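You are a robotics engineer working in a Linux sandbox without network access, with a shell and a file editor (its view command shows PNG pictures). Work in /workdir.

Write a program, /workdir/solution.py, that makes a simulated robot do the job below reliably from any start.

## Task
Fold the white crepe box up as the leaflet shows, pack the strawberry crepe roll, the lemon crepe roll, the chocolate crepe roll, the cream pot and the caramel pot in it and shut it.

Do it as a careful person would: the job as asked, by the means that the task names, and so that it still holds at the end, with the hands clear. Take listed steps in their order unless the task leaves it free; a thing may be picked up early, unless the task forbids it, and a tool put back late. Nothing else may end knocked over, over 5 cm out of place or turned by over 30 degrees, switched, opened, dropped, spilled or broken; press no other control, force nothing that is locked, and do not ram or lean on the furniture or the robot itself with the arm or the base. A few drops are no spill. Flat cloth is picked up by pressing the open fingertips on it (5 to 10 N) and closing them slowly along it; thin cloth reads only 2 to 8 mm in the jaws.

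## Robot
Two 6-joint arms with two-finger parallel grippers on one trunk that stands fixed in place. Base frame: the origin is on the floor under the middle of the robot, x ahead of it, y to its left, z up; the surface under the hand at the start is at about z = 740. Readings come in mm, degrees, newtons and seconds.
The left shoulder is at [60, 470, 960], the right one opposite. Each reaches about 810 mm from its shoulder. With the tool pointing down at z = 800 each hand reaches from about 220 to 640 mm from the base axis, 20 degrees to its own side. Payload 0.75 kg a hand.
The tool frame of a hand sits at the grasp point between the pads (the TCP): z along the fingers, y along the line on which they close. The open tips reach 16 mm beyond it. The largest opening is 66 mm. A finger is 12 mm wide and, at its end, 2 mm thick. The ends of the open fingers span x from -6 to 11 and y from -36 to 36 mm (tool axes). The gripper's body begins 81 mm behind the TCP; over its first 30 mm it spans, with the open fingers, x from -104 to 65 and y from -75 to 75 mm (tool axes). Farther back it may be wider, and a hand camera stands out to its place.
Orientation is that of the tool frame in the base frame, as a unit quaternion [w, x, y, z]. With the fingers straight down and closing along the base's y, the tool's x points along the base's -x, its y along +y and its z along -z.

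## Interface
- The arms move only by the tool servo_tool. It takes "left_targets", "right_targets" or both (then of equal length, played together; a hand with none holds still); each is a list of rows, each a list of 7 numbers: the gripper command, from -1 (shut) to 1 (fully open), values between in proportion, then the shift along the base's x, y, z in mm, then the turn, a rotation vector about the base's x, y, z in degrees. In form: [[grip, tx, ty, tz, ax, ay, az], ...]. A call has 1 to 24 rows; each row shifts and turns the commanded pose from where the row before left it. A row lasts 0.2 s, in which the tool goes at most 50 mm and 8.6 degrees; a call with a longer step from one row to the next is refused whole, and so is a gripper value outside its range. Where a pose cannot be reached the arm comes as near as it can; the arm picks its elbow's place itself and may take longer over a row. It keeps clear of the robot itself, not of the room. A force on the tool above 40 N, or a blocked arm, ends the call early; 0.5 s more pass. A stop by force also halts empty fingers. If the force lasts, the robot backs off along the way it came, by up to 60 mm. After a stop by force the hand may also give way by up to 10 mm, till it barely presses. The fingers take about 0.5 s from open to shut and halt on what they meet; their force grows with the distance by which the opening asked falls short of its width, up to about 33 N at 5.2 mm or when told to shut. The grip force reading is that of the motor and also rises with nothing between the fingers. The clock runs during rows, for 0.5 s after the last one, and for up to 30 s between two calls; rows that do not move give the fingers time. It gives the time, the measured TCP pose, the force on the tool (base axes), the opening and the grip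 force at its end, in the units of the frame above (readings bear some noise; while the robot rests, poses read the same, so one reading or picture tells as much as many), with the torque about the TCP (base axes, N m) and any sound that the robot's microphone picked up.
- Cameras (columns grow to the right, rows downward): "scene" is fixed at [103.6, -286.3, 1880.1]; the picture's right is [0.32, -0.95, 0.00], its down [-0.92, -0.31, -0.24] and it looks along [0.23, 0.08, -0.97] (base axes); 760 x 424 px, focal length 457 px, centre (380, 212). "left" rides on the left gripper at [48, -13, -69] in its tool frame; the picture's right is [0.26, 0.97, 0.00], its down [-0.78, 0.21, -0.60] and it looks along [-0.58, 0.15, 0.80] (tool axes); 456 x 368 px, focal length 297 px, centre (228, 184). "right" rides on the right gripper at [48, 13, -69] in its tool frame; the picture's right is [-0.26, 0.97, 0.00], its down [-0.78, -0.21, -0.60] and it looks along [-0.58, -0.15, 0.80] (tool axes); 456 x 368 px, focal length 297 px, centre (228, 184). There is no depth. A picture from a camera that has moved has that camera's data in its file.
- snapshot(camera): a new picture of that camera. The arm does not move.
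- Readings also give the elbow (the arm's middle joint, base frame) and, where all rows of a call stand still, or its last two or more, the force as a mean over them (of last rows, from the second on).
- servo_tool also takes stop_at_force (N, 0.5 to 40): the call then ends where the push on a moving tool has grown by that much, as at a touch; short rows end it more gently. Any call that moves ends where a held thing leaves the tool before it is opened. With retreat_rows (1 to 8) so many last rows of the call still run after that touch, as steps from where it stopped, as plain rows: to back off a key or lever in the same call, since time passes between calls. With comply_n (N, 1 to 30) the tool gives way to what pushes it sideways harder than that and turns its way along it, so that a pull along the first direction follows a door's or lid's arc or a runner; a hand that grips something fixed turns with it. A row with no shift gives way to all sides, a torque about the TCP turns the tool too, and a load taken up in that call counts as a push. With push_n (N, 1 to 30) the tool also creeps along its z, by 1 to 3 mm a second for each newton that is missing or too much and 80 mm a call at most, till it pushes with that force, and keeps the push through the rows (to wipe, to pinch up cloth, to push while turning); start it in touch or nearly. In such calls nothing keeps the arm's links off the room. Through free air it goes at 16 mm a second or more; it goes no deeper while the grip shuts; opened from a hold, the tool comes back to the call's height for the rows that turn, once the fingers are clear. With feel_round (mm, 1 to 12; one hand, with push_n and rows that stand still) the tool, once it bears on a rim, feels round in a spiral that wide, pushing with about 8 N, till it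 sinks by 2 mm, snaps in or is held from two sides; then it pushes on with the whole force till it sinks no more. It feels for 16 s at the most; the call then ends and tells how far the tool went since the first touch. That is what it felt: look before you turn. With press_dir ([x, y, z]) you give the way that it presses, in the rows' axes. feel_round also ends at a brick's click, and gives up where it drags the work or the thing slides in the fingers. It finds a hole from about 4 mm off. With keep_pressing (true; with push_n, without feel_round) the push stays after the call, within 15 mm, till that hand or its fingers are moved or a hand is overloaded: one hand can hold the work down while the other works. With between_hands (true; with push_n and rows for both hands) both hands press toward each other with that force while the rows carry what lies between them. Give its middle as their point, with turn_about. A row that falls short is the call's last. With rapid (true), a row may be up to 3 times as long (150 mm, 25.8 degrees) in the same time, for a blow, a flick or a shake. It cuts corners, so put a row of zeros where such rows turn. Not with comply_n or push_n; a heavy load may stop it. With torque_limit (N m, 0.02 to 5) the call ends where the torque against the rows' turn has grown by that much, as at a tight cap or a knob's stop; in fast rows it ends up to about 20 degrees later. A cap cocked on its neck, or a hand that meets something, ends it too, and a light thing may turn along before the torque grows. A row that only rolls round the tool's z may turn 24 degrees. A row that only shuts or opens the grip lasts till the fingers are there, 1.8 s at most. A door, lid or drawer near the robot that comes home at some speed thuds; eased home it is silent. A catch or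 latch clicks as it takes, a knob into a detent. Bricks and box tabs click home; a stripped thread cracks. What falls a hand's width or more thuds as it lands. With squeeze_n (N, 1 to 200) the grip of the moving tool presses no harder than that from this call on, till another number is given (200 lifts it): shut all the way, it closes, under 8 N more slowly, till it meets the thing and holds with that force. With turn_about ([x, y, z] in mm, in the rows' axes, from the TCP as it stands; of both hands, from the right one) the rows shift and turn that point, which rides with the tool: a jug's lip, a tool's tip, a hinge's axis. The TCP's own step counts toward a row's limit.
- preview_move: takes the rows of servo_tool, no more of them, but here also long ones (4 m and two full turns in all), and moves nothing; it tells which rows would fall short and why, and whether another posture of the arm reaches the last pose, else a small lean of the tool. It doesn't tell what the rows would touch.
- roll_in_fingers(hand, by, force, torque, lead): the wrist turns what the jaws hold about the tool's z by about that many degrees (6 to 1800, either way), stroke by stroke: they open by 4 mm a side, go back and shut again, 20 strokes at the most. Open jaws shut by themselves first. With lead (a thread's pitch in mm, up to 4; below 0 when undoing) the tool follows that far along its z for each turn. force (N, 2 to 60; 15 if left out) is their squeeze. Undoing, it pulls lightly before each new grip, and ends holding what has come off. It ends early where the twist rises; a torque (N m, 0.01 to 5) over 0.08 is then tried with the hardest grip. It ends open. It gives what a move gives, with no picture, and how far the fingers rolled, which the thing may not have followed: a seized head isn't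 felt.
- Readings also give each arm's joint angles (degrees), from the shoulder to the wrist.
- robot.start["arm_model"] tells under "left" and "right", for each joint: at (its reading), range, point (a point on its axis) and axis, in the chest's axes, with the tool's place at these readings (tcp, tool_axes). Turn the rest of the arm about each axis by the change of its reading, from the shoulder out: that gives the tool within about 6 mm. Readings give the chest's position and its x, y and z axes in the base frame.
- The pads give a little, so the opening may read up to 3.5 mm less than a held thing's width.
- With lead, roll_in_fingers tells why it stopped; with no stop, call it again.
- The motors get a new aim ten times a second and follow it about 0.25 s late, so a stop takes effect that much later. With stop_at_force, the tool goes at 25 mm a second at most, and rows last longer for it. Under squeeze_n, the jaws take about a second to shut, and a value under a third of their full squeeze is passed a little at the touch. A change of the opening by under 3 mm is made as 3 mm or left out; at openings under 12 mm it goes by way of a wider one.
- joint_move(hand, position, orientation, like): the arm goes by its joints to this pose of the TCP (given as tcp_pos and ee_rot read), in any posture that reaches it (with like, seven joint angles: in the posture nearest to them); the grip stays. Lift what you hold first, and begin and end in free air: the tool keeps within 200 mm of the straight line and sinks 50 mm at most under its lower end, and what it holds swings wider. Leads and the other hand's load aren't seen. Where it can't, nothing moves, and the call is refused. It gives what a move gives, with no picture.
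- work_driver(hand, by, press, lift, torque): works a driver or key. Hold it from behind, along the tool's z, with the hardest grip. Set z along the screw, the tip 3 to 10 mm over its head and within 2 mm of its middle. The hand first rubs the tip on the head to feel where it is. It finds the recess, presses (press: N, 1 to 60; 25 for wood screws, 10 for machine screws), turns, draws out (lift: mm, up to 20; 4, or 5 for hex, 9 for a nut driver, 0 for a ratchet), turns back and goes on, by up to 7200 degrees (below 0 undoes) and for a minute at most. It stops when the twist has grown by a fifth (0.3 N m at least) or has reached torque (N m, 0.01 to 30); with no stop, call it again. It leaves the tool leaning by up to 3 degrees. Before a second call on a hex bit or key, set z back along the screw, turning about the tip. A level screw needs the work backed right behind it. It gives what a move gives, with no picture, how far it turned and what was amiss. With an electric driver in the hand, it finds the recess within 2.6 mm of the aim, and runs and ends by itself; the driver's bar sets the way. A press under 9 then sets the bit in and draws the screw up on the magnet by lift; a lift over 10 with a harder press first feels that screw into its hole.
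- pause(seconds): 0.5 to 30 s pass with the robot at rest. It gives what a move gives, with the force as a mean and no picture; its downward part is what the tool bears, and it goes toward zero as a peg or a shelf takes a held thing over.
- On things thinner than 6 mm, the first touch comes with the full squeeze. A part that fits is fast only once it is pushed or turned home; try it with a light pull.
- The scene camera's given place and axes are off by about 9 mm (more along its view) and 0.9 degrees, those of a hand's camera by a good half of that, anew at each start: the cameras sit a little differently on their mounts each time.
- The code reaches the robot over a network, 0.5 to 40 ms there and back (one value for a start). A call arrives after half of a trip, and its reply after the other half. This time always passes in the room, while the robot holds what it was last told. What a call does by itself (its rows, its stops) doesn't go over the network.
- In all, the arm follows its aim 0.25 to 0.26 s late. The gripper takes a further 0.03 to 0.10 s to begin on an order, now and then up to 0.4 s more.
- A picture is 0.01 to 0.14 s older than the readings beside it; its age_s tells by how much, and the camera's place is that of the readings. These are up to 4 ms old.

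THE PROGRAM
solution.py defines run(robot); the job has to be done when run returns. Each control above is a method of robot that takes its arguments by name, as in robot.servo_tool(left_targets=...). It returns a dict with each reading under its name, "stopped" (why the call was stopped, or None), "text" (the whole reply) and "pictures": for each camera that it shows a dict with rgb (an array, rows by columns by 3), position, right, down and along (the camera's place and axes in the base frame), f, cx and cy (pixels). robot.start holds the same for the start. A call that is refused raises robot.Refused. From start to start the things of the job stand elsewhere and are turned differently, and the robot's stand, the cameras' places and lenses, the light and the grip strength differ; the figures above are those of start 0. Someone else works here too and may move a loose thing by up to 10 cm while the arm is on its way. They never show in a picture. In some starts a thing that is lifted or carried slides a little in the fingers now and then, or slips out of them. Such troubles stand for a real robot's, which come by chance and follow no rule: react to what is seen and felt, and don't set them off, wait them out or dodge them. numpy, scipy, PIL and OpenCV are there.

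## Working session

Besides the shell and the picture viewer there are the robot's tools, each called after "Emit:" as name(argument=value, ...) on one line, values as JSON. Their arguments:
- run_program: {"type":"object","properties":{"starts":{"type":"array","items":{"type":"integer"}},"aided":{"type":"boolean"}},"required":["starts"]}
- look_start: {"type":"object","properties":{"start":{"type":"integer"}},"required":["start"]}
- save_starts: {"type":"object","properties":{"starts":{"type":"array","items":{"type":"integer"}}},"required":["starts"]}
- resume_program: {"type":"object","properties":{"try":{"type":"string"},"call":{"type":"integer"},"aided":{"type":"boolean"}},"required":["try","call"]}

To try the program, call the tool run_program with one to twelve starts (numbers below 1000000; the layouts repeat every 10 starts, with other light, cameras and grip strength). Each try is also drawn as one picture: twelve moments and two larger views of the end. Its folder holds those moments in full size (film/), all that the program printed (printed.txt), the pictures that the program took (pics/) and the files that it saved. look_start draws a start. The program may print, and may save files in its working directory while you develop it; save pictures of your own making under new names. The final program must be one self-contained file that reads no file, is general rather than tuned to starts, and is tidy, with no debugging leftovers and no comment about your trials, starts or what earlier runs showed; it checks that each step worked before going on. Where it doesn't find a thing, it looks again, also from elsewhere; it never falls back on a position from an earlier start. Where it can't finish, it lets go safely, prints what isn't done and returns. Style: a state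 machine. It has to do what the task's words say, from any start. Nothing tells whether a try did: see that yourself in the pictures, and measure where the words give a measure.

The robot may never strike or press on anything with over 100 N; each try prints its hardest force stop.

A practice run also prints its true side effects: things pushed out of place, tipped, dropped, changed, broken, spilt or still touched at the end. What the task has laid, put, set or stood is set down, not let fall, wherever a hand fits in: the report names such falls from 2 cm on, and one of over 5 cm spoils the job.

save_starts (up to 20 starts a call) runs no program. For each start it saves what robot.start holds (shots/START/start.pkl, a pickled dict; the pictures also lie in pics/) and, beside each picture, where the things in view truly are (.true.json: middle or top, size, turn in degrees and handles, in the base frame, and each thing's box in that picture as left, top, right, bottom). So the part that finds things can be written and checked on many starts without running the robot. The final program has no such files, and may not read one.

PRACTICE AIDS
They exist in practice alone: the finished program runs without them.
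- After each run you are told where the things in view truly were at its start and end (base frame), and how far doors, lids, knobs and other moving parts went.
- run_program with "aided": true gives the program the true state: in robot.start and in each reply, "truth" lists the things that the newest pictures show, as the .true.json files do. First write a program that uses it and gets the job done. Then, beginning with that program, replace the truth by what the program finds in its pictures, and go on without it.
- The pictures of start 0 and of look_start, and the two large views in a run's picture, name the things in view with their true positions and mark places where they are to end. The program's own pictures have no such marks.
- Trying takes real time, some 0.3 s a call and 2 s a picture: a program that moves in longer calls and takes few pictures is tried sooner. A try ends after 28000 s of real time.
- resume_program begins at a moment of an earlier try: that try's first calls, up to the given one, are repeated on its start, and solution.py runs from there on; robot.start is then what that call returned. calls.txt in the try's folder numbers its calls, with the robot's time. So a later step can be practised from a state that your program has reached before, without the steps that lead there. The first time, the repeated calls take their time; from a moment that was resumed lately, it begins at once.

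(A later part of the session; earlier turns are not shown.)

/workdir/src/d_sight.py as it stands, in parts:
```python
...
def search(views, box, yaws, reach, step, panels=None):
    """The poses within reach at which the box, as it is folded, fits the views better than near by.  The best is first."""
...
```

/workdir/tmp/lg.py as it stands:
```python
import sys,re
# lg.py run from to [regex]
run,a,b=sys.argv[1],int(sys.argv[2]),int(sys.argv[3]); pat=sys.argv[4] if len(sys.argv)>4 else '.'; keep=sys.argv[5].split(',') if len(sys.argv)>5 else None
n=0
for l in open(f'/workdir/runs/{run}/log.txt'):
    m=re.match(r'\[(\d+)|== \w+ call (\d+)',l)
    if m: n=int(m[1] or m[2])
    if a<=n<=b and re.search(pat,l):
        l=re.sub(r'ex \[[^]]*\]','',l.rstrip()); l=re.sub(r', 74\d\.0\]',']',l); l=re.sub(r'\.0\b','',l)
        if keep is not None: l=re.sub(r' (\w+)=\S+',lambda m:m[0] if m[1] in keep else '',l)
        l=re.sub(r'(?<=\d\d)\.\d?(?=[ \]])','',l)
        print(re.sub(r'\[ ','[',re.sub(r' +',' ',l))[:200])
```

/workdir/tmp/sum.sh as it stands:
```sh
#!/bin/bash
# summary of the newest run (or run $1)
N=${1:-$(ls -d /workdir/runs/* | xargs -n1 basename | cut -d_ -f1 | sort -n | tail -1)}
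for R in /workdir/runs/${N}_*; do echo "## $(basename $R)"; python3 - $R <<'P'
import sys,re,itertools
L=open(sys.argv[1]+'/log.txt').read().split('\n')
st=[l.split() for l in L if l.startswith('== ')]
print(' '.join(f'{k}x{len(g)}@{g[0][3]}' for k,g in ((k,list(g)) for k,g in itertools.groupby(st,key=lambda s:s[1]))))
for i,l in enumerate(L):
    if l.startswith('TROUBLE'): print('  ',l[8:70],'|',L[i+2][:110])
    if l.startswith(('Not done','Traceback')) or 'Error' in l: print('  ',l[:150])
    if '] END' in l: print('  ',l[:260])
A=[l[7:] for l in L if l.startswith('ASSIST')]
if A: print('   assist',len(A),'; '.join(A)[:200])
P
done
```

```bash
cd /workdir; bash tmp/sum.sh 108
```

```text
## 108_start0
surveyx1@0 make_roomx1@31 far_sidex3@72 near_sidex3@138 inner_wallx3@206 earsx3@258 front_wallx1@309 lid_edgesx12@346 packingx7@577 lid_upx2@688 lid_overx1@711
   [739 t1110] END box [405.   -6.2  -0.2] [409.0, -9.0, 741.0] 180.0  front=91/90 rim=86/84 inner=93/96 back=85/88 lid=96/94 flap=86/86 sN=86/90 feN=92/90 beN=81/90 wN=91/90 sF=90/89 feF=91/91 beF=82/90 wF=87/88
   assist 1 beN 81 89.9
## 108_start1
surveyx1@0 make_roomx1@31 far_sidex3@91 near_sidex3@158 inner_wallx3@226 earsx3@293 front_wallx1@346 recoverx3@381 front_wallx1@394 lid_edgesx8@395 recoverx5@538
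   381 play < set_grip < seat_tabs < front_wall | front_wall: the move was stopped: out of reach
   387 play < swing < park < recover | recover: the move was stopped: out of reach
   390 play < let_go < recover | recover: the move was stopped: stopped in row 3 (left hand): the force on the tool passed its limit at 40 N (t
   538 play < move < hem < lid_edges | lid_edges: the move was stopped: stopped in row 1 (right hand): the force on the tool passed its limit at 40 N
   548 update < update < update < look < recover | recover: the box is not to be seen
   556 update < update < update < look < recover | recover: the box is not to be seen
   564 update < update < update < look < recover | recover: the box is not to be seen
   572 update < update < update < look < recover | recover: the box is not to be seen
   580 update < update < update < look < recover | recover: the box is not to be seen
   Not done: stopped at recover.
   [584 t850] END box [391.9  -4.9  -0.4] [134.0, 51.0, 1041.0] 159.0 61 front=90/90 rim=86/85 inner=92/94 back=0/-2 lid=0/-3 sN=86/89 feN=89/90 beN=89/85 wN=89/94 sF=89/89 feF=89/90 beF=83/83 wF=70/92
   assist 4 rim 71 86.0; inner 106 93.2; sN 81 89.1; wN 12 20.7
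## 108_start15
surveyx1@0 make_roomx1@31 far_sidex1@99 recoverx1@108 far_sidex3@116 near_sidex3@180 inner_wallx3@247 earsx3@299 front_wallx1@350 lid_edgesx1@389 recoverx1@420 lid_edgesx14@426 packingx8@682 lid_upx2@833 lid_overx1@856
   108 play < move < drag < shift_box < raise_wall < far_side | far_side: the move was stopped: stopped in row 9 (right hand): the force on the tool passed its limit at 40 N 
   420 play < move < close < pinch < lid_edges | lid_edges: the move was stopped: stopped in row 5 (right hand): the force on the tool passed its limit at 40 N
   [884 t1313] END box [393.9  -8.1   1.5] [402.0, -16.0, 741.0] 180.0  front=91/90 rim=85/83 inner=89/96 back=84/88 lid=95/93 flap=86/87 sN=84/89 feN=90/90 beN=83/90 wN=94/94 sF=90/89 feF=88/90 beF=84/90 wF=92/93
   assist 6 sN 73 81.6; sN 72 81.5; sN 72 81.5; sN 72 82.2; sN 73 82.0; sN 72 81.5
## 108_start16
surveyx1@0 make_roomx1@31 far_sidex3@94 near_sidex1@180 recoverx1@213 near_sidex2@221 inner_wallx3@272 earsx3@325 front_wallx1@376 lid_edgesx18@414 packingx7@766 lid_upx2@897 lid_overx1@920
   213 play < move < pinch < raise_wall < near_side | near_side: the move was stopped: stopped in row 11 (left hand): the force on the tool passed its limit at 40 N
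   [948 t1383] END box [398.9 -15.7  -0.5] [397.0, -16.0, 741.0] -180.0  front=91/90 rim=88/82 inner=91/97 back=86/88 lid=96/94 flap=86/86 sN=86/90 feN=90/90 beN=81/90 wN=93/92 sF=90/89 feF=89/91 beF=83/90 wF=96/95
   assist 1 beN 81 90.3
## 108_start19
surveyx1@0 make_roomx1@31 far_sidex4@116 near_sidex5@218 inner_wallx3@319 earsx3@368 front_wallx1@437 lid_edgesx13@475 recoverx1@721 lid_edgesx6@727 packingx40@837
   721 play < move < hem < lid_edges | lid_edges: the move was stopped: stopped in row 2 (right hand): the force on the tool passed its limit at 40 N
   Not done: stopped at packing.
   [1280 t1846] END box [408.2 -15.4  -0.7] [404.0, -16.0, 741.0] 179.0  front=91/90 rim=85/83 inner=91/96 flap=65/64 sN=84/89 feN=88/90 beN=87/82 wN=90/95 sF=89/89 feF=87/90 beF=84/84 wF=95/96
## 108_start2
surveyx1@0 make_roomx1@33 far_sidex3@95 near_sidex3@161 inner_wallx3@228 earsx3@295 front_wallx1@346 lid_edgesx12@385 packingx6@594 lid_upx2@704 lid_overx1@727
   [755 t1130] END box [400.  -16.5   0.7] [405.0, 13.0, 741.0] -1.0  front=92/90 rim=85/84 inner=93/95 back=87/88 lid=93/93 flap=86/87 sN=87/89 feN=90/90 beN=82/90 wN=95/94 sF=89/89 feF=90/90 beF=83/90 wF=95/95
   assist 1 wN 10 22.2
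## 108_start27
surveyx1@0 make_roomx1@31 far_sidex3@116 near_sidex3@184 inner_wallx3@254 earsx3@322 front_wallx1@374 lid_edgesx16@413 packingx1@716 recoverx1@722 packingx1@729 recoverx1@734 packingx1@741 recoverx1@746 packingx1@753 recoverx1@758 packingx1@765 recoverx1@770 packingx1@777 recoverx1@782 packingx1@789 recoverx1@794
   722 move < approach < carry < pack < packing | packing: the left arm does not reach [335. 555. 789.]
   734 move < approach < carry < pack < packing | packing: the left arm does not reach [335. 555. 789.]
   746 move < approach < carry < pack < packing | packing: the left arm does not reach [335. 555. 789.]
   758 move < approach < carry < pack < packing | packing: the left arm does not reach [335. 555. 789.]
   770 move < approach < carry < pack < packing | packing: the left arm does not reach [337. 557. 789.]
   782 move < approach < carry < pack < packing | packing: the left arm does not reach [337. 557. 789.]
   794 move < approach < carry < pack < packing | packing: the left arm does not reach [337. 557. 789.]
   Not done: stopped at packing.
   [804 t1173] END box [405.3 -10.9  -0.2] [405.0, -7.0, 742.0] -180.0  front=92/90 rim=84/84 inner=93/95 flap=65/67 sN=85/89 feN=90/90 beN=80/83 wN=91/95 sF=88/89 feF=89/90 beF=83/82 wF=88/89
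## 108_start3
surveyx1@0 make_roomx1@31 far_sidex4@97 near_sidex3@214 inner_wallx3@280 earsx3@348 front_wallx1@400 lid_edgesx20@439 packingx6@808 lid_upx2@921 lid_overx1@944
   [972 t1400] END box [402.2 -13.5   0. ] [403.0, -13.0, 741.0] 180.0  front=91/90 rim=87/82 inner=94/97 back=87/88 lid=92/93 flap=86/87 sN=88/89 feN=88/91 beN=86/90 wN=91/90 sF=88/89 feF=90/90 beF=83/90 wF=89/90
   assist 7 wF 9 0.2; wF 9 0.2; wF 10 0.2; wF 9 0.2; wF 9 0.3; wF 10 1.2; wF 10 1.4
## 108_start30
surveyx1@0 make_roomx1@31 recoverx1@61 make_roomx1@67 far_sidex3@88 near_sidex3@152 inner_wallx3@220 earsx3@307 front_wallx1@360 lid_edgesx12@396 packingx4@604 recoverx1@685 packingx2@692 recoverx1@728 packingx4@735 lid_upx2@802 lid_overx1@825 recoverx1@852 lid_overx1@855 recoverx1@858 lid_overx1@864 recoverx1@867 lid_overx1@873 recoverx1@888 lid_overx1@896 recoverx1@911 lid_overx1@919 recoverx1@934 lid_overx1@942 recoverx1@945
   61 play < move < carry < set_aside < clear_way < make_room | make_room: what the fingers held has left them
   685 move < carry < set_aside < pack < packing | packing: the right arm does not reach [ 492. -557.  832.]
   728 move < carry < set_aside < pack < packing | packing: the right arm does not reach [ 396. -500.  887.]
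   852 lid_over | lid_over: the lid has not stayed shut
   858 update < update < update < look < hold_rim < lid_over | lid_over: the box is not to be seen
   867 update < update < update < look < hold_rim < lid_over | lid_over: the box is not to be seen
   888 move < tuck_flap < lid_over | lid_over: the left arm does not reach [512.  63. 969.]
   911 move < tuck_flap < lid_over | lid_over: the left arm does not reach [507.  60. 969.]
   934 move < tuck_flap < lid_over | lid_over: the left arm does not reach [515.  42. 969.]
   945 update < update < update < look < hold_rim < lid_over | lid_over: the box is not to be seen
   Not done: stopped at lid_over.
   [954 t1532] END box [469.8 -85.9 -19.4] [471.0, -88.0, 741.0] 160.0  front=88/90 rim=86/79 inner=92/100 back=87/83 lid=58/61 flap=86/32 sN=88/89 feN=88/90 beN=87/89 wN=92/92 sF=90/89 feF=88/84 beF=84/89 wF=97/96
   assist 14 flap 86 19.8; flap 86 19.8; flap 86 29.3; flap 86 29.6; lid 63 71.9; flap 86 29.8; flap 86 32.1; lid 58 72.2; flap 86 32.1; flap 86 32.1; lid 57 71.8; flap 86 32.2; flap 86 32.4; flap 86 32.5
## 108_start4
surveyx1@0 make_roomx1@31 far_sidex3@97 near_sidex3@163 inner_wallx3@229 earsx3@280 front_wallx1@333 recoverx1@366 front_wallx1@374 lid_edgesx12@406 packingx7@638 lid_upx3@755 lid_overx1@800
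   366 play < press_harder < seat_tabs < front_wall | front_wall: the move was stopped: stopped in row 3 (right hand): the force on the tool passed its limit at 41 
   [828 t1233] END box [401.4 -21.4   0.1] [401.0, -20.0, 741.0] -180.0  front=92/90 rim=86/81 inner=93/98 back=88/88 lid=92/93 flap=86/87 sN=90/89 feN=89/90 beN=84/90 wN=91/91 sF=89/89 feF=89/84 beF=84/90 wF=92/92
   assist 2 rim 26 34.3; rim 26 34.3
## 108_start8
surveyx1@0 make_roomx1@31 far_sidex1@96 recoverx1@103 far_sidex3@111 near_sidex3@175 inner_wallx3@259 earsx3@310 front_wallx1@360 lid_edgesx12@398 packingx2@620 recoverx1@653 packingx5@659 lid_upx2@742 lid_overx1@763
   103 play < move < drag < shift_box < raise_wall < far_side | far_side: the move was stopped: stopped in row 3 (right hand): the force on the tool passed its limit at 40 N 
   653 play < move < carry < pack < packing | packing: what the fingers held has left them
   [790 t1187] END box [399.2 -15.5   0.7] [400.0, -17.0, 741.0] -179.0  front=91/90 rim=86/82 inner=93/97 back=87/88 lid=94/93 flap=86/87 sN=87/90 feN=89/90 beN=85/90 wN=95/95 sF=89/89 feF=90/90 beF=84/90 wF=102/102
   assist 1 back 2 10.1
## 108_start9
surveyx1@0 make_roomx1@31 far_sidex3@92 near_sidex3@160 inner_wallx3@229 earsx3@281 front_wallx1@334 lid_edgesx12@373 packingx6@603 lid_upx2@707 lid_overx1@730
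   [758 t1142] END box [409.8 -11.6  -0.9] [407.0, -13.0, 741.0] 179.0  front=93/90 rim=84/83 inner=92/96 back=87/88 lid=87/93 flap=86/87 sN=87/90 feN=85/90 beN=81/90 wN=94/93 sF=89/89 feF=88/90 beF=82/90 wF=89/90
   assist 1 beN 81 90.3
```

View /workdir/runs/108_start0/film.png

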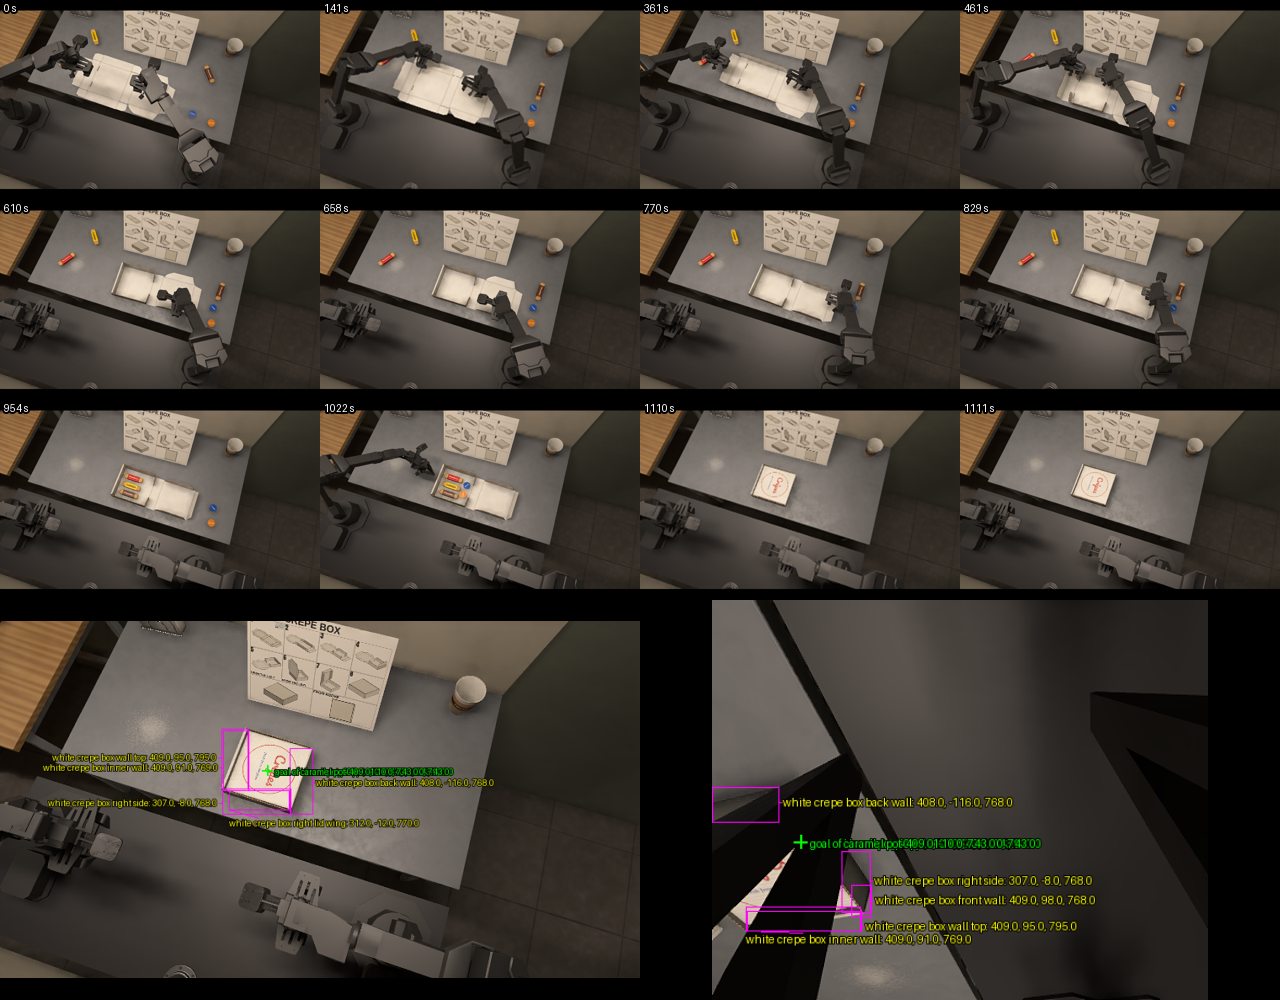

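```bash
cd /workdir; python3 tmp/lg.py 108_start1 372 394 . front,rim,inner; echo; python3 tmp/lg.py 108_start1 520 548 . wN,wF; sed -n 375,393p runs/108_start1/calls.txt | cut -c1-220; sed -n 530,548p runs/108_start1/calls.txt | cut -c1-220
```

```text
[372] shut l at [415 109 763] err [-3.1 -4.9 5.6] F [-3.5 1.6 0.2] op 15 front=90 rim=42 inner=124
[376] above 9 r at [310 134 810] err [-0.6 -0.5 -0.1] F [-0.2 0.8 -6.4] op 0 front=90 rim=57 inner=121.2
!! 380 ['heard: click, click']
[380] pressed 8.8 [2. -2.2 17] 754 r at [310 132 792] err [2.4 4.6 14] F [2. 2.3 37] op 0 front=90 rim=87 inner=93.2
!! 381 ["left hand out of reach, approached as far as the arm can: row 1 (row 1: the arm can't take that pose from this posture; short by 0 mm and 3 degrees)"]
TROUBLE 381 play < set_grip < seat_tabs < front_wall
[381 t565] box [371 11 -1. ] [377, 12] 178 front=37/90 rim=0/87 inner=76/93
front_wall: the move was stopped: out of reach
== recover call 381 t 565 cpu 41
!! 385 ['stopped in row 2 (right hand): the force on the tool passed its limit at 46 N (the readings are from after the stop); the commanded pose is now the measured one']
!! 387 ['left hand out of reach, approached as far as the arm can: row 4 (row 4: the arm would meet the other arm; short by 4 mm and 1 degrees)']
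TROUBLE 387 play < swing < park < recover
[387 t573] box [371 11 -1. ] [377, 11] 178 front=37/90 rim=0/86 inner=76/93
recover: the move was stopped: out of reach
== recover call 387 t 573 cpu 41
!! 390 ['stopped in row 3 (left hand): the force on the tool passed its limit at 40 N (the readings are from after the stop) (hand on the other arm); the commanded pose ']
TROUBLE 390 play < let_go < recover
[390 t577] box [371 11 -1. ] [377, 11] 178 front=37/90 rim=0/86 inner=76/93
recover: the move was stopped: stopped in row 3 (left hand): the force on the tool passed its limit at 40 N (the readings are from after the stop) (hand on the other arm); the commanded pose is now th
== recover call 390 t 577 cpu 41
[394 t583] look s0.85 box [378 13 -2.1] [377, 11] 178 front=91/90 rim=71/86 inner=106/93
ASSIST rim 71 86
ASSIST inner 106 93.2
ASSIST sN 81 89.1
== front_wall call 394 t 583 cpu 41

[521] landed inset 23 bend 157 r at [519 -292 742] err [-2.5 -0.4 0.1] F [-9.6 -3.8 22] op 66 wF=33.3
!! 522 ['stopped in row 24 (right hand): the held thing left the tool; the commanded pose is now the measured one']
!! 523 ['stopped in row 8 (right hand): the held thing left the tool; the commanded pose is now the measured one']
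[525] flat r at [491 -295 745] err [0.3 -2.4 0.7] F [1.4 -1.6 12] op 6.6 wF=128.4
[529 t759] look s0.91 r0.96 box [392 -5. -0.3] [393, -7] 179 wN=89/94 wF=70/71
== lid_edges call 529 t 759 cpu 47
[532 t760] look s0.90 r0.94 box [391 -4.9 -0.4] [393, -7] 179 wN=89/94 wF=70/71
[536] landed inset 37 bend 170 r at [482 -295 742] err [0.7 0.2 0.4] F [-6.7 -2.8 19] op 66 wF=70.9
!! 538 ['stopped in row 1 (right hand): the force on the tool passed its limit at 40 N (the readings are from after the stop); the commanded pose is now the measured one']
TROUBLE 538 play < move < hem < lid_edges
[538 t771] box [391 -4.9 -0.4] [394, -8] 179 wN=89/94 wF=70/168
lid_edges: the move was stopped: stopped in row 1 (right hand): the force on the tool passed its limit at 40 N (the readings are from after the stop); the commanded pose is now the measured one
== recover call 538 t 771 cpu 48
[544 t780] look s0.12 box [391 -4.9 -0.4] [127, 53, 1036] 162 49 wN=89/94 wF=70/93
[548 t786] look s0.17 l0.10 r0.09 box [391 -4.9 -0.4] [609, -91, 1007] 90 61 wN=89/94 wF=70/92
TROUBLE 548 update < update < update < look < recover
[548 t786] box [391 -4.9 -0.4] [609, -91, 1007] 90 61 wN=89/94 wF=70/92
recover: the box is not to be seen
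== recover call 548 t 786 cpu 52
375 556.1 s servo_tool
376 556.8 s servo_tool
377 558.7 s servo_tool
378 559.6 s servo_tool
379 560.7 s servo_tool
380 563.6 s servo_tool
381 565.4 s servo_tool
382 566.7 s servo_tool
383 568.2 s servo_tool
384 569.3 s servo_tool
385 570.1 s servo_tool
386 571.4 s servo_tool
387 572.7 s servo_tool
388 574.1 s servo_tool
389 575.6 s servo_tool
390 576.6 s servo_tool
391 577.9 s servo_tool
392 579.4 s servo_tool
393 582.7 s servo_tool
530 759.9 s servo_tool
531 759.9 s snapshot
532 760.0 s snapshot
533 762.1 s servo_tool
534 762.8 s servo_tool
535 763.5 s servo_tool
536 765.0 s servo_tool
537 770.7 s servo_tool
538 771.2 s servo_tool
539 772.5 s servo_tool
540 773.9 s servo_tool
541 775.4 s servo_tool
542 776.5 s servo_tool
543 780.4 s servo_tool
544 780.4 s snapshot
545 785.6 s servo_tool
546 785.6 s snapshot
547 785.7 s snapshot
548 785.7 s snapshot
```

```bash
cd /workdir; cat > tmp/e1.py <<'E'
import sys,re,glob
run=sys.argv[1]; state=sys.argv[2] if len(sys.argv)>2 else 'lid_edges'
for R in sorted(glob.glob(f'runs/{run}_start*')):
    L=open(R+'/log.txt').read()
    out=[]
    for blk in re.split(r'^== ',L,flags=re.M):
        if not blk.startswith(state): continue
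        call=blk.split()[2]
        m=re.search(r'landed( inset \d+)?.* op \S+ (\w+)=(\S+)',blk) or re.search(r'(closed).* op \S+ (\w+)=(\S+)',blk)
        if not m: continue
        nm=m[2]; looks=[l for l in blk.split('\n') if ' look ' in l]
        e=re.search(nm+r'=(\S+)',looks[-1]) if looks else None
        peak=re.findall(r'(?:rolled|flat|held) [lr] at.*=(\S+)',blk)
        out.append(f"{call}:{'D' if 'drag' in blk else ''}{'H' if m[1] else 'P'}{nm[:2]} {float(m[3]):.0f}>{peak[-1].split('.')[0] if peak else 'x'}>{e[1] if e else '?'}{'!'*blk.count('left the tool')}{'F' if 'TROUBLE' in blk else ''}")
    print(R.split('start')[1],'  '.join(out))
E
python3 tmp/e1.py 108; python3 tmp/e1.py 108 '' | sed -E 's/[0-9]+:D?[HP](wN|wF|fl) \S+//g; s/ +/ /g'
```

```text
0 346:DPwN 0>52>17/22!  383:PwN 22>73>33/36!  396:HwN 36>157>89/87  410:DPwF 1>2>7/3  447:HwN 87>164>90/94  460:PwF 3>53>21/20!  482:PwF 20>84>35/36!  496:HwF 36>157>90/88!  511:Pfl 0>52>22/22!  533:Pfl 22>75>37/37!  546:DHfl 37>119>64/64
1 395:DPwN 0>50>12/21!  434:PwN 21>74>34/38  452:HwN 38>153>83/82  466:HwN 82>166>91/94  479:PwF 0>18>18/18  500:PwF 18>68>33/33!  514:HwF 33>128>70/71!!  529:HwF 71>x>70/71F
15 389:DPwN 0>x>?F  426:PwN 1>52>17/22!  448:PwN 22>73>33/35!  460:DHwN 35>141>76/78  491:HwN 78>167>87/93  504:DHwN 93>167>97/98  536:PwF 1>6>13/6  557:PwF 6>58>28/24!  576:PwF 24>75>37/36!  590:HwF 36>148>81/81  604:HwF 81>166>93/94  617:Pfl 0>52>18/22!  639:Pfl 22>73>32/35!  652:DHfl 35>120>59/64
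16 414:DPwN 0>52>19/22!  454:PwN 22>73>32/35!  467:HwN 35>138>74/76  481:DHwN 76>167>93/95  514:PwF 1>0>4/0  535:PwF 0>0>2/0  552:PwF 0>0>3/1  570:PwF 1>0>3/1  588:PwF 1>0>4/1  606:PwF 1>7>10/8  624:PwF 8>55>21/22!  643:PwF 22>72>35/36!  657:DHwF 35>149>85/85  687:HwF 85>166>95/95  700:Pfl 1>52>20/22!  722:Pfl 22>74>33/36!  736:DHfl 35>126>66/68
19 475:DPwN 1>3>1/4  511:PwN 4>55>18/25!  530:PwN 25>77>34/37!  544:HwN 37>156>84/86  558:DHwN 86>166>92/95  590:PwF 1>0>4/0  611:PwF 0>0>5/0  627:PwF 0>0>4/0  645:PwF 0>0>3/0  663:PwF 0>4>8/5  680:PwF 5>54>23/21!  699:PwF 21>71>34/33!  713:HwF 33>x>34/33F  727:DHwF 33>151>82/82  758:HwF 82>170>96/96  771:Pfl 0>52>25/22!  793:Pfl 22>73>37/34!  806:DHfl 34>123>65/64
2 385:DPwN 0>52>10/22!  424:PwN 22>75>37/39  442:HwN 39>155>86/86  455:HwN 86>169>95/96  468:PwF 0>50>18/17  489:PwF 17>67>30/32!  503:HwF 32>137>74/75  517:HwF 75>171>96/95  530:Pfl 0>52>24/22!  552:Pfl 22>74>37/35!  565:DHfl 35>129>69/70
27 413:DPwN 0>0>2/0  452:PwN 0>52>18/22!  471:PwN 22>73>31/33!  485:HwN 33>135>72/74  497:DHwN 74>168>90/95  528:PwF 1>0>4/0  549:PwF 0>0>4/0  567:PwF 0>0>5/0  585:PwF 0>8>11/8  603:PwF 8>59>27/26!  622:PwF 26>77>37/37  635:HwF 37>155>89/89  649:Pfl 0>52>20/22!  671:Pfl 22>80>37/39!  684:DHfl 39>130>65/67
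3 439:DPwN 0>53>16/22!  479:PwN 22>73>32/35!  492:DHwN 35>149>85/83  524:HwN 83>165>92/94  537:PwF 1>0>9/0  558:PwF 0>0>9/0  576:PwF 0>0>10/0  594:PwF 0>0>8/0  612:PwF 0>0>9/0  630:PwF 0>0>9/0  648:PwF 0>1>10/1  666:PwF 1>1>10/1  684:PwF 2>12>14/13  702:PwF 13>62>25/27!  716:PwF 27>85>40/41!  729:HwF 41>160>90/90  743:Pfl 0>52>25/22!  764:Pfl 22>81>37/35!  778:DHfl 35>123>66/66
30 396:DPwN 0>52>18/22!  434:PwN 22>73>32/36!  447:HwN 36>155>86/85  461:HwN 85>167>94/95  472:PwF 1>23>19/18  493:PwF 18>71>32/32!  507:HwF 32>125>71/72!!!  524:HwF 72>172>97/98  538:Pfl 0>52>25/22!  560:Pfl 22>79>36/34!  574:DHfl 34>120>66/65
4 406:DPwN 0>53>18/23!  446:PwN 23>73>35/37!  459:HwN 37>154>86/84  473:DHwN 84>166>94/94  505:PwF 0>12>12/12  526:PwF 12>64>27/30!  545:PwF 30>96>44/45!  558:HwF 45>164>95/92  572:Pfl 0>52>25/22!  594:Pfl 22>77>37/35!  608:DHfl 35>122>64/65
8 398:DPwN 1>52>17/22!  434:PwN 22>81>37/39!  447:HwN 39>158>88/88  461:DPwF 0>51>18/21!  498:HwN 88>166>94/96  511:PwF 21>82>35/37!  528:HwF 37>155>86/86  542:HwF 86>172>103/102  555:Pfl 0>53>23/23!  577:Pfl 23>80>36/36!  591:DHfl 36>122>64/65
9 373:DPwN 0>52>19/22!  412:PwN 22>74>35/36!  425:HwN 36>137>73/74  439:DHwN 74>167>94/94  470:PwF 1>9>13/9  491:PwF 9>60>26/26!  510:PwF 26>88>40/40!  524:HwF 40>161>89/90  538:Pfl 0>52>20/22!  560:Pfl 22>74>33/36!  574:DHfl 36>120>62/64Traceback (most recent call last):
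  File "/workdir/tmp/e1.py", line 8, in <module>
    call=blk.split()[2]
         ~~~~~~~~~~~^^^
IndexError: list index out of range
```

```bash
cd /workdir; for a in "3 537 595" "3 684 702" "16 514 552" "2 468 489" "8 461 498" "27 413 471"; do set -- $a; echo "# $1"; python3 tmp/lg.py 108_start$1 $2 $3 'look.* r0|landed|squeezed|rolled|!!' wN,wF | cut -c1-150; done
```

```text
# 3
[537 t771] look s0.94 r0.96 box [417 -8.3 1.6] [416, -7] -179 wN=92/94
[540 t774] look s0.94 r0.89 box [417 -6.5 1.6] [416, -7] -179 wN=92/94
[548] landed 742 740 r at [542 -293 741] err [-0.7 -0.2 0.5] F [4.2 0.6 30] op 61 wF=0.9
[549] squeezed 742 741 r at [538 -293 741] err [-0.7 -0.1 -0. ] F [8.1 1.6 16] op 56 wF=1.6
[551] squeezed 742 740 r at [540 -293 741] err [1.6 -0.3 0.3] F [13 3.4 17 ] op 53 wF=0.9
[552] rolled r at [526 -294 756] err [-3.8 -1.5 -4.6] F [-3.8 -0.4 27] op 35 wF=0.2
[558 t796] look s0.94 r0.95 box [416 -7.7 1.6] [414, -7] -179 wN=91/94 wF=9/0
[566] landed 742 741 r at [541 -294 741] err [0.2 0.1 0.6] F [-5.3 -2.7 26] op 59 wF=0.2
[567] squeezed 742 741 r at [539 -294 742] err [1.5 0.1 0.1] F [13 3.3 17] op 56 wF=1.1
[569] squeezed 742 740 r at [540 -294 741] err [0.7 -0.2 0.4] F [12 1.6 17] op 52 wF=1.1
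[570] rolled r at [525 -295 755] err [-4.1 -1.1 -4.6] F [-5.9 -1.3 32] op 35 wF=0.2
[576 t819] look s0.94 r0.94 box [413 -7.4 1.5] [412, -7] -179 wN=91/94 wF=9/0
[584] landed 742 740 r at [536 -294 741] err [-2.4 -0.6 0.3] F [4.8 1.6 27] op 60 wF=0.2
[585] squeezed 742 741 r at [534 -295 742 ] err [-1. -0.7 0.3] F [13 3.9 13] op 57 wF=1.2
[587] squeezed 742 740 r at [534 -295 741] err [0.1 -1.1 0.4] F [13 3.7 13] op 54 wF=0.8
[588] rolled r at [519 -297 756] err [-3.9 -2.5 -3.6] F [-2.6 -0.2 26] op 37 wF=0.2
[594 t842] look s0.93 r0.95 box [411 -9. 2.3] [410, -8] -178 wN=90/94 wF=10/0
# 3
[684 t957] look s0.94 r0.93 box [406 -8.5 1.5] [404, -8] -179 wN=90/93 wF=10/1
[692] landed 742 740 r at [531 -295 741] err [0.9 0.2 0.5] F [-0.2 -1. 26] op 60 wF=1.5
[693] squeezed 742 741 r at [529 -295 742 ] err [2. -0.1 0.2] F [10 2.5 17] op 55 wF=2.4
[695] squeezed 742 740 r at [531 -295 741] err [1.9 -0.2 0.3] F [11 2.8 17] op 50 wF=1.7
[696] rolled r at [519 -296 756] err [-1.5 -1. -3.2] F [-3.4 0.1 30] op 37 wF=12.8
[702 t980] look s0.94 r0.93 box [404 -8.5 2.1] [402, -9] -178 wN=90/93 wF=14/13
# 16
[514 t746] look s0.87 r0.96 box [406 -16 1.7] [406, -18] -178 wN=93/95
[517 t749] look s0.89 r0.91 box [407 -15 1.6] [406, -18] -178 wN=93/95
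[525] landed 742 740 r at [531 -302 741] err [-1.6 0.3 0.2] F [-3.1 -1.8 25] op 59 wF=1
[526] squeezed 742 741 r at [528 -302 741] err [-0.9 -0.2 0.1] F [13 2.5 13] op 55 wF=2.1
[528] squeezed 742 740 r at [528 -303 741] err [-0.8 -1.1 0.3] F [12 4.5 14 ] op 51 wF=0.9
[529] rolled r at [514 -305 755] err [-4. -2.2 -4.5] F [-2.5 -0.4 26] op 35 wF=0.2
[535 t770] look s0.89 r0.94 box [404 -17 1.7] [403, -20] -178 wN=93/95 wF=4/0
[542] landed 742 740 r at [530 -304 741] err [0.3 -0.6 0.2] F [9.5 3.1 27] op 59 wF=0.2
[543] squeezed 742 741 r at [528 -304 742 ] err [1.2 -0.3 0.4] F [8.1 1.4 16] op 56 wF=1.1
[545] squeezed 742 740 r at [529 -305 741] err [1.4 -0.7 0.4] F [13 3.4 17] op 48 wF=0.8
[546] rolled r at [516 -306 756] err [-4.3 -1.6 -3.5] F [-2. 0.3 27] op 35 wF=0.3
[552 t792] look s0.89 r0.94 box [400 -17 1.6] [399, -20] -178 wN=92/95 wF=2/0
# 2
[468 t687] look s0.92 r0.95 box [416 -3.7 1.6] [420, 1] -2 wN=95/96
[471 t689] look s0.90 r0.89 box [416 -4.7 1.7] [420, 1] -2 wN=96/96
[479] landed 741 738 r at [541 -292 739] err [-1.3 -1.4 -1.4] F [-1.9 -1.1 28] op 60 wF=0.5
[480] squeezed 741 738 r at [539 -292 740] err [0.3 -1.6 0.4] F [11 3.1 16] op 55 wF=1.1
[482] squeezed 741 738 r at [541 -292 739] err [2.3 -1.5 0.7] F [14 3.7 15] op 48 wF=0.7
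[483] rolled r at [533 -292 758] err [-0.1 -1.1 0.5] F [3.2 -0.1 27] op 41 wF=50.5
[489 t711] look s0.89 r0.87 box [413 -3.2 -0.2] [417, 0] 0 wN=95/96 wF=18/17
# 8
[461 t680] look s0.91 r0.96 box [421 -2.3 2.1] [421, -3] -178 wN=88/88
[475 t696] look s0.93 l0.98 r0.95 box [405 -14 0.2] [405, -15] -180 wN=86/88
[479 t703] look s0.93 r0.96 box [405 -13 0.3] [405, -15] -180 wN=85/88
[487] landed 743 741 r at [522 -302 742] err [-1.4 0.5 0.6] F [1.8 -0.1 29] op 60 wF=0.5
[488] squeezed 743 741 r at [519 -302 742] err [-0.9 0.3 0.3] F [9.8 2.6 17] op 56 wF=1.5
[490] squeezed 743 740 r at [519 -303 742 ] err [-0.2 -0.3 0.4] F [5.9 0.8 16 ] op 50 wF=0.8
[491] rolled r at [510 -303 760] err [0.3 -0.4 -0.3] F [6.3 0.7 21] op 41 wF=51.4
!! 493 ['stopped in row 2 (right hand): the held thing left the tool; the commanded pose is now the measured one']
[498 t727] look s0.94 r0.92 box [399 -12 -1.1] [399, -14] 179 wN=85/88 wF=18/21
# 27
[430 t610] look s0.85 l0.97 r0.82 box [403 -16 -0.2] [403, -13] 180 
[434 t616] look s0.87 r0.87 box [404 -17 -0.7] [403, -13] 180 
[442] landed 742 740 r at [283 -305 741] err [0.5 0.6 -0.1] F [-4.4 -3.7 30] op 59 wN=0.4
[443] squeezed 742 741 r at [286 -304 742 ] err [0.1 0.9 0.4] F [-8.7 -3.2 28] op 52 wN=1
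[445] squeezed 742 740 r at [285 -305 741] err [-0.9 0.7 0.1] F [-10 -4.7 29] op 50 wN=1.1
[446] rolled r at [298 -304 757] err [3.3 1.7 -2.5] F [-0.5 1. 18] op 37 wN=0.2
[452 t638] look s0.86 r0.86 box [403 -20 -0.7] [403, -16] 180 wN=2/0
[460] landed 742 740 r at [284 -307 741] err [1.6 1.9 -0.1] F [-2.9 -0.8 26] op 59 wN=0.2
[461] squeezed 742 741 r at [287 -307 741] err [1.4 2. 0.2] F [-7.6 -2.7 25] op 53 wN=0.5
[463] squeezed 742 740 r at [285 -308 741] err [-2.6 1.1 0.3] F [-10 -3.6 26] op 49 wN=1.4
[464] rolled r at [291 -307 760] err [-3.1 2.1 0.6] F [-8.7 -1.7 24] op 41 wN=52.1
!! 466 ['stopped in row 2 (right hand): the held thing left the tool; the commanded pose is now the measured one']
[471 t662] look s0.86 r0.88 box [407 -17 1.2] [407, -13] -179 wN=18/22
```

```bash
cd /workdir; python3 tmp/lg.py 108_start30 802 858 . back,lid,flap,wN,wF | cut -c1-150; echo; python3 tmp/lg.py 108_start0 688 740 . back,lid,flap,wN,wF | cut -c1-150
```

```text
[802 t1240] look s0.87 box [402 -7.5 -0.9] [405, -14] 179 flap=66/65 wN=91/95 wF=97/98
[802] find choco by scene 0.69 None [347 8. 753]
== lid_up call 802 t 1240 cpu 88
[805 t1246] look s0.90 l0.96 box [401 -8.7 -0.8] [405, -14] 179 flap=66/65 wN=91/95 wF=97/98
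[810] rim l at [391 109 770] err [-11 13 -27] F [1.1 -0.5 2.7] op 0
[813 t1254] look s0.87 r0.83 box [405 -7.3 -1.1] [405, -14] 179 flap=65/65 wN=92/95 wF=97/98
[817] gripped r at [303 -300 766] err [0.1 -0. 1.3] F [5.5 1. 0.6] op 2.5 back=0 lid=-0 flap=64 wN=92 wF=97.5
[818] lifted 30 r at [304 -266 848] err [0.3 0.3 -0.9] F [-5.8 -3. -1.3] op 2.5 back=0 lid=13 flap=64 wN=93 wF=97.5
[819] lifted 55 r at [305 -213 898] err [-0.1 0. 1.3] F [-4.3 -6.2 -1.3] op 2.5 back=0 lid=14 flap=64 wN=92 wF=97.5
[820] lifted 74 r at [306 -164 918] err [0. -1.2 2. ] F [-5.5 -10 -0.8] op 2.5 back=0 lid=14 flap=64 wN=92 wF=97.5
[823] let go r at [305 -289 916] err [-0.9 -0.2 1.5] F [-0.6 0.9 -4.9] op 40 back=0 lid=0.7 flap=64 wN=91 wF=97.5
[825 t1275] look s0.91 box [404 -9.3 -1. ] [407, -14] 179 back=10/11 lid=1/1 flap=65/65 wN=92/92 wF=97/98
== lid_up call 825 t 1275 cpu 89
== lid_over call 825 t 1275 cpu 89
[829] under r at [375 -355 767] err [-1.8 1. 1.3] F [5.4 -0.6 -7.3] op 0 back=10 lid=0.7 flap=64 wN=91 wF=97.5
[831] pushed 95 r at [383 -135 850] err [1.6 -1.7 -0.4] F [-4.6 -5.3 2.9] op 0 back=67 lid=12 flap=64 wN=91 wF=97.5
[832] pushed 135 r at [387 -80 840] err [5. -4.3 1.8] F [-5.5 -7.3 2.5] op 0 back=90 lid=24 flap=64 wN=91 wF=97.5
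[833] pushed 150 r at [388 -65 831] err [5.1 -1.1 4.2] F [-2.7 -6.9 4.6] op 0 back=90 lid=43 flap=64 wN=91 wF=97.5
[836] over l at [409 80 916] err [4.1 3.8 -1.3] F [-4.5 9.6 1.6] op 56 back=85 lid=54 flap=73 wN=91 wF=97.5
[837] on l at [402 73 840] err [-3.4 -3.5 -2.3] F [1.7 0.4 5.2] op 57 back=86 lid=78 flap=70 wN=91 wF=97.2
[842] braced r at [385 -142 772] err [3.5 1.6 9. ] F [-10 -8.8 32] op 64 back=90 lid=86 flap=35 wN=91 wF=97.2
[843] flap 80 l at [397 62 832] err [-8.2 -7.4 -5.2] F [8.9 -8.3 -2.9] op 47 back=90 lid=87 flap=34 wN=91 wF=97.2
[844] flap 112 l at [391 48 832] err [-13 -12 -4.1] F [5.5 -3. -0.4] op 33 back=90 lid=87 flap=34 wN=91 wF=97.2
[845] down l at [393 53 810] err [-12 -13 0.4] F [-1.2 1.9 7.6] op 33 back=90 lid=86 flap=37 wN=91 wF=97.2
[846] released l at [399 73 813] err [-6.1 -6.2 -2.6] F [-6.2 6.3 1.4] op 52 back=90 lid=87 flap=35 wN=91 wF=97.2
[847] pressed l at [398 80 794] err [-6.7 -3.8 -2.3] F [2.5 -2.8 0.8] op 58 back=90 lid=88 flap=10 wN=91 wF=97.2
[848] home l at [399 79 791] err [-6.4 -4.7 1.9] F [0.2 0.2 12] op 58 back=90 lid=88 flap=-5.8 wN=91 wF=97.2
[849] off l at [398 78 834] err [-6.9 -5.4 -5.7] F [0.5 -1.3 -5.6] op 58 back=86 lid=80 flap=19 wN=91 wF=97.2
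[852 t1333] look s0.80 box [403 -45 -0.7] [403, -51] 178 back=82/83 lid=63/61 flap=86/20 wN=92/92 wF=97/97
ASSIST flap 86 19.8
TROUBLE 852 lid_over
[852 t1333] box [403 -45 -0.7] [403, -51] 178 back=82/83 lid=63/61 flap=86/20 wN=92/92 wF=97/97
lid_over: the lid has not stayed shut
== recover call 852 t 1333 cpu 94
[855 t1340] look s0.81 box [400 -45 -1. ] [403, -51] 178 back=82/83 lid=63/61 flap=86/20 wN=92/92 wF=97/97
ASSIST flap 86 19.8
== lid_over call 855 t 1340 cpu 94
[858 t1344] look s0.34 l0.20 box [400 -45 -1. ] [465, -69] 162 back=82/83 lid=63/67 flap=86/28 wN=92/92 wF=97/97
TROUBLE 858 update < update < update < look < hold_rim < lid_over
[858 t1344] box [400 -45 -1. ] [465, -69] 162 back=82/83 lid=63/67 flap=86/28 wN=92/92 wF=97/97
lid_over: the box is not to be seen
== recover call 858 t 1344 cpu 95

[688 t1016] look s0.90 box [404 -8.6 -1.3] [407, -11] 179 flap=64/64 wN=91/94 wF=87/88
== lid_up call 688 t 1016 cpu 62
[691 t1022] look s0.91 l0.95 box [406 -7.8 -1.1] [407, -11] 179 flap=64/64 wN=91/94 wF=87/88
[696] rim l at [404 96 798 ] err [-3.8 0.3 0.5] F [0.1 2.4 25] op 0
[699 t1031] look s0.90 r0.86 box [407 -7.9 -1.4] [407, -11] 179 flap=64/64 wN=91/94 wF=87/88
[703] gripped r at [309 -302 767] err [6.3 -2.2 2.1] F [2.9 -1.2 0.5] op 2.4 back=0 lid=0 flap=64 wN=91 wF=88.1
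[704] lifted 30 r at [307 -267 849 ] err [3.6 -0.8 -0. ] F [-3.5 -3.9 -0.8] op 2.4 back=0 lid=13 flap=64 wN=90 wF=88.1
[705] lifted 55 r at [308 -216 896] err [3.2 -2.7 -0.2] F [-4.9 -7.5 -0.5] op 2.4 back=0 lid=17 flap=64 wN=90 wF=88.1
[706] lifted 74 r at [310 -166 917] err [3.1 -2.8 1.5] F [-5.3 -9.2 0.3] op 2.4 back=0 lid=23 flap=64 wN=91 wF=88.1
[709] let go r at [307 -289 917] err [2.5 -0.6 2.5] F [0.1 0.7 -4.5] op 39 back=0 lid=5 flap=64 wN=90 wF=88.1
[711 t1052] look s0.92 box [406 -8.5 -0.5] [410, -10] 179 back=5/10 lid=11/5 flap=64/64 wN=91/90 wF=87/88
== lid_up call 711 t 1052 cpu 63
== lid_over call 711 t 1052 cpu 63
[715] under r at [382 -353 778] err [-1.1 0.7 0. ] F [5.4 -0.8 -5.9] op 0 back=9.9 lid=4.9 flap=64 wN=90 wF=88
[717] pushed 95 r at [387 -135 850 ] err [1.6 -2.2 -0.6] F [-5.9 -5.4 3.5] op 0 back=69 lid=20 flap=63 wN=90 wF=88
[718] pushed 135 r at [389 -79 839] err [4. -3.2 0.5] F [-6.7 -7.1 1.7] op 0 back=90 lid=37 flap=63 wN=90 wF=88
[719] pushed 150 r at [390 -66 828] err [4.1 -2.3 1.6] F [-6.2 -7.9 3.1] op 0 back=90 lid=53 flap=63 wN=90 wF=88
[722] over l at [407 77 917] err [0.4 -0.3 -0. ] F [7.2 -5.7 -0.4] op 57 back=90 lid=52 flap=63 wN=90 wF=88
[723] on l at [407 75 844 ] err [0.4 -2.4 1.2] F [1.3 -0.1 4.5] op 57 back=90 lid=71 flap=63 wN=90 wF=88
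[728] braced r at [383 -148 761] err [-2. -4.9 -1.7] F [-12 -14 28] op 60 back=90 lid=72 flap=63 wN=90 wF=88
[729] flap 80 l at [407 70 835 ] err [-0.1 0.2 -2.3] F [8.7 -6.7 -2.1] op 46 back=86 lid=79 flap=77 wN=90 wF=88
[730] flap 112 l at [406 60 834] err [-0.5 -1.3 -1.9] F [3.8 -0.6 1.7] op 33 back=86 lid=78 flap=103 wN=90 wF=88
[731] down l at [406 64 810] err [-0.2 -2.1 0.4] F [0.6 1.5 3.6] op 33 back=87 lid=85 flap=102 wN=90 wF=88
[732] released l at [407 77 816] err [-0. -2.9 1. ] F [-7.2 6. 2.2] op 53 back=86 lid=84 flap=91 wN=90 wF=88
[733] pressed l at [406 85 791] err [-1.1 0.5 -5.3] F [7.5 -7.5 -0.7] op 57 back=87 lid=92 flap=87 wN=90 wF=88
[734] home l at [405 86 786 ] err [-1.5 1. -4.1] F [5.2 -5.7 5. ] op 57 back=87 lid=94 flap=85 wN=90 wF=88
[735] off l at [406 85 836] err [-0.6 0.9 -3.5] F [0.7 -1.3 -6.1] op 57 back=87 lid=94 flap=85 wN=90 wF=88
[738 t1110] look s0.94 box [405 -6.2 -0.2] [409, -9] 180 back=85/88 lid=96/94 flap=86/86 wN=91/90 wF=87/88
ASSIST beN 81 89.9
[739 t1110] END box [405 -6.2 -0.2] [409, -9] 180 back=85/88 lid=96/94 flap=86/86 wN=91/90 wF=87/88
ITEMS [('strawberry', [456, 16, 753], 0), ('lemon', [402, 11, 753], 0), ('chocolate', [351, 8, 753], 0), ('cream', [435, -81, 753], 0), ('caramel', [3
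```

```bash
cd /workdir; python3 tmp/lg.py 108_start19 900 1030 'find|held|set down|==|!!' x | cut -c1-130 | head -70; echo; python3 tmp/lg.py 108_start30 604 802 'find|held|set down|==|!!|packing:' x | cut -c1-130 | head -70
```

```text
[900] set down r at [348 6.6 750] err [-0. -2.6 -0.4] F [1.3 1.5 0.1] op 37.6
[902] find choco by right 0.77 [5.4 1.2] [345 4. 753]
== packing call 902 t 1304 cpu 73
[907] find cream by right 0.99 [5. 2.] [417 -511 750]
[909] find cream by right 0.99 [5. 0.] [417 -511 750]
[913] held cream pot r at [423 -510 744] err [-0.5 0.4 -2.3] F [-3.2 -1. 3.1] op 40.2
[920] set down r at [446 -85 747] err [-2.2 -1.8 -3.4] F [6.8 8.6 -1.7] op 51.1
[922] find cream by right 0.98 [4.2 0.9] [443 -87 753]
== packing call 922 t 1337 cpu 75
[927] find caram by right 0.95 [8. -2.] [573 -483 750]
[931] find caram by right 0.96 [6. -2.] [573 -483 750]
[934] held caramel pot r at [583 -488 746] err [1.6 0.5 -1. ] F [-7.7 -0.8 2.4] op 40.2
[940] set down r at [444 -540 747] err [1.4 1.8 -1. ] F [-1.8 -0.1 3.4] op 51.1
[942] find caram by right 0.93 [8. -1.] [432 -535 750]
== packing call 942 t 1368 cpu 78
[947] find caram by right 0.63 [6. -3.] [432 -535 750]
[951] find caram by right 0.22 None [432 -535 750]
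== packing call 952 t 1382 cpu 80
[957] find caram by right 0.61 [6. -1.] [432 -535 750]
[960] find caram by right 0.25 None [432 -535 750]
== packing call 961 t 1396 cpu 81
[966] find caram by right 0.65 [6. -1.] [432 -535 750]
[970] find caram by right 0.23 None [432 -535 750]
== packing call 971 t 1409 cpu 83
[976] find caram by right 0.63 [6. -1.] [432 -535 750]
[979] find caram by right 0.27 None [432 -535 750]
== packing call 980 t 1422 cpu 85
[985] find caram by right 0.63 [6. -1.] [432 -535 750]
[988] find caram by right 0.27 None [432 -535 750]
== packing call 989 t 1436 cpu 87
[994] find caram by right 0.62 [6. -3.] [432 -535 750]
[998] find caram by right 0.29 None [432 -535 750]
== packing call 999 t 1449 cpu 89
[1004] find caram by right 0.64 [6. -1.] [432 -535 750]
[1007] find caram by right 0.33 None [432 -535 750]
== packing call 1008 t 1462 cpu 91
[1013] find caram by right 0.63 [6. 1.] [432 -535 750]
[1017] find caram by right 0.21 None [432 -535 750]
== packing call 1018 t 1476 cpu 93
[1023] find caram by right 0.63 [6. -1.] [432 -535 750]
[1027] find caram by right 0.22 None [432 -535 750]
== packing call 1028 t 1490 cpu 95

== lid_edges call 604 t 908 cpu 62
== packing call 604 t 908 cpu 62
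[609] find straw by left 0.98 [-4. 4.] [451 466 750]
[612] find straw by left 0.83 [0. 2.] [451 466 750]
[614] held strawberry crepe roll l at [451 471 748] err [4. 0.3 -0.1] F [-2.8 -0.9 2.6] op 28.3
[622] set down l at [450 16 753 ] err [1.1 1. -0.3] F [2.3 -2.9 3.3] op 39.4
[624] find straw by left 0.96 [-3.5 1. ] [452 18 753]
== packing call 624 t 941 cpu 64
[629] find lemon by left 0.99 [-5. 4.] [547 496 750]
[633] find lemon by left 0.85 [1. 0.] [547 496 750]
[637] held lemon crepe roll l at [542 499 745] err [0.4 -0.7 -0.6] F [8.9 1.3 0.6] op 23.8
[645] set down l at [391 17 748] err [-2.3 1. -2.5] F [-6. 7.1 2.2] op 34.6
[647] find lemon by left 0.94 [-2.5 0.3] [394 16 753]
== packing call 647 t 979 cpu 66
[649] find straw by scene 0.68 None [452 18 753]
[653] find choco by right 0.98 [7. 0.] [479 -524 750]
[656] find choco by right 0.86 [11 -4.] [479 -524 750]
[658] held chocolate crepe roll r at [493 -526 750] err [3.8 -0.9 0.1] F [-2.1 0.1 2.6] op 26.6
[665] set down r at [624 -444 757] err [3.7 -0.5 5.8] F [-1.8 0.4 2.9] op 37.5
[667] find choco by right 0.27 None [625 -436 750]
== packing call 667 t 1016 cpu 70
[673] find choco by right 0.98 [-1. 7.] [625 -436 750]
[677] find choco by right 0.82 [-1. 13] [625 -436 750]
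[679] held chocolate crepe roll r at [628 -431 750] err [3.3 0.8 0.5] F [-1.9 0. 2.7] op 26.6
[685] set down r at [506 -561 754] err [2.1 -0.4 2.9] F [1.1 -0.1 -0.6] op 37.2
packing: the right arm does not reach [492 -557 832]
== recover call 685 t 1050 cpu 74
== packing call 692 t 1062 cpu 74
[696] find choco by right 0.98 [1. 4.] [503 -566 750]
[700] find choco by right 0.85 [-7. 8.] [503 -566 750]
[703] held chocolate crepe roll r at [504 -563 749] err [-3.4 -0.3 -0.2] F [2.1 0.3 0.3] op 28.3
[709] set down r at [566 -480 753] err [2.5 0.4 1.9] F [-4.1 -0.8 3.9] op 39.1
[711] find choco by right 0.95 [-1. 5.] [565 -487 750]
== packing call 711 t 1093 cpu 78
[713] find lemon by scene 0.67 None [394 16 753]
[716] find choco by right 0.97 [1. 5.] [565 -487 750]
[719] find choco by right 0.82 [-3. 5.] [565 -487 750]
[722] held chocolate crepe roll r at [569 -486 752] err [-0.3 -3. 2.1] F [2. 1.5 -2.9] op 24.9
[728] set down r at [443 -523 751] err [0.1 -2.5 -0.3] F [-3. -0.4 3.9] op 35.7
packing: the right arm does not reach [396 -500 887]
== recover call 728 t 1124 cpu 80
== packing call 735 t 1135 cpu 81
[736] find straw by scene 0.70 None [452 18 753]
[739] find choco by right 0.95 [4. 5.] [440 -528 750]
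[742] find choco by right 0.78 [10 3.] [440 -528 750]
[746] held chocolate crepe roll r at [446 -524 745] err [1. -1.8 -0.8] F [0.7 -0.3 3. ] op 25.9
[753] set down r at [341 18 747] err [-2.3 0.1 -2.9] F [0.4 0.7 2.7] op 37
[755] find choco by right 0.78 [-5.6 11] [347 8. 753]
== packing call 755 t 1166 cpu 83
[757] find straw by scene 0.69 None [451 17 753]
[761] find cream by right 0.99 [-2. 4.] [400 -584 750]
[764] find cream by right 0.99 [-2. 4.] [400 -584 750]
[768] held cream pot r at [400 -578 745] err [1.5 0.6 -0.6] F [-3.1 1.1 1.9] op 40
[776] set down r at [430 -73 751] err [-0.4 0.6 0.8] F [-1.1 -0.6 3.1] op 51.1
[778] find cream by right 0.97 [-3.7 4.4] [435 -79 753]
== packing call 778 t 1204 cpu 85
[783] find caram by right 0.96 [4. 3.] [328 -513 750]
[787] find caram by right 0.94 [4. 3.] [328 -513 750]
[791] held caramel pot r at [329 -509 743] err [-2.4 0.3 -2.3] F [1.8 0.3 3.9] op 39.3
[798] set down r at [371 -75 745] err [-0. -1.9 -4.8] F [-3.8 -4.3 2.2] op 50.2
[800] find caram by right 0.91 [-1.8 5.4] [375 -81 753]
== packing call 800 t 1238 cpu 87
[802] find choco by scene 0.69 None [347 8. 753]
== lid_up call 802 t 1240 cpu 88
```

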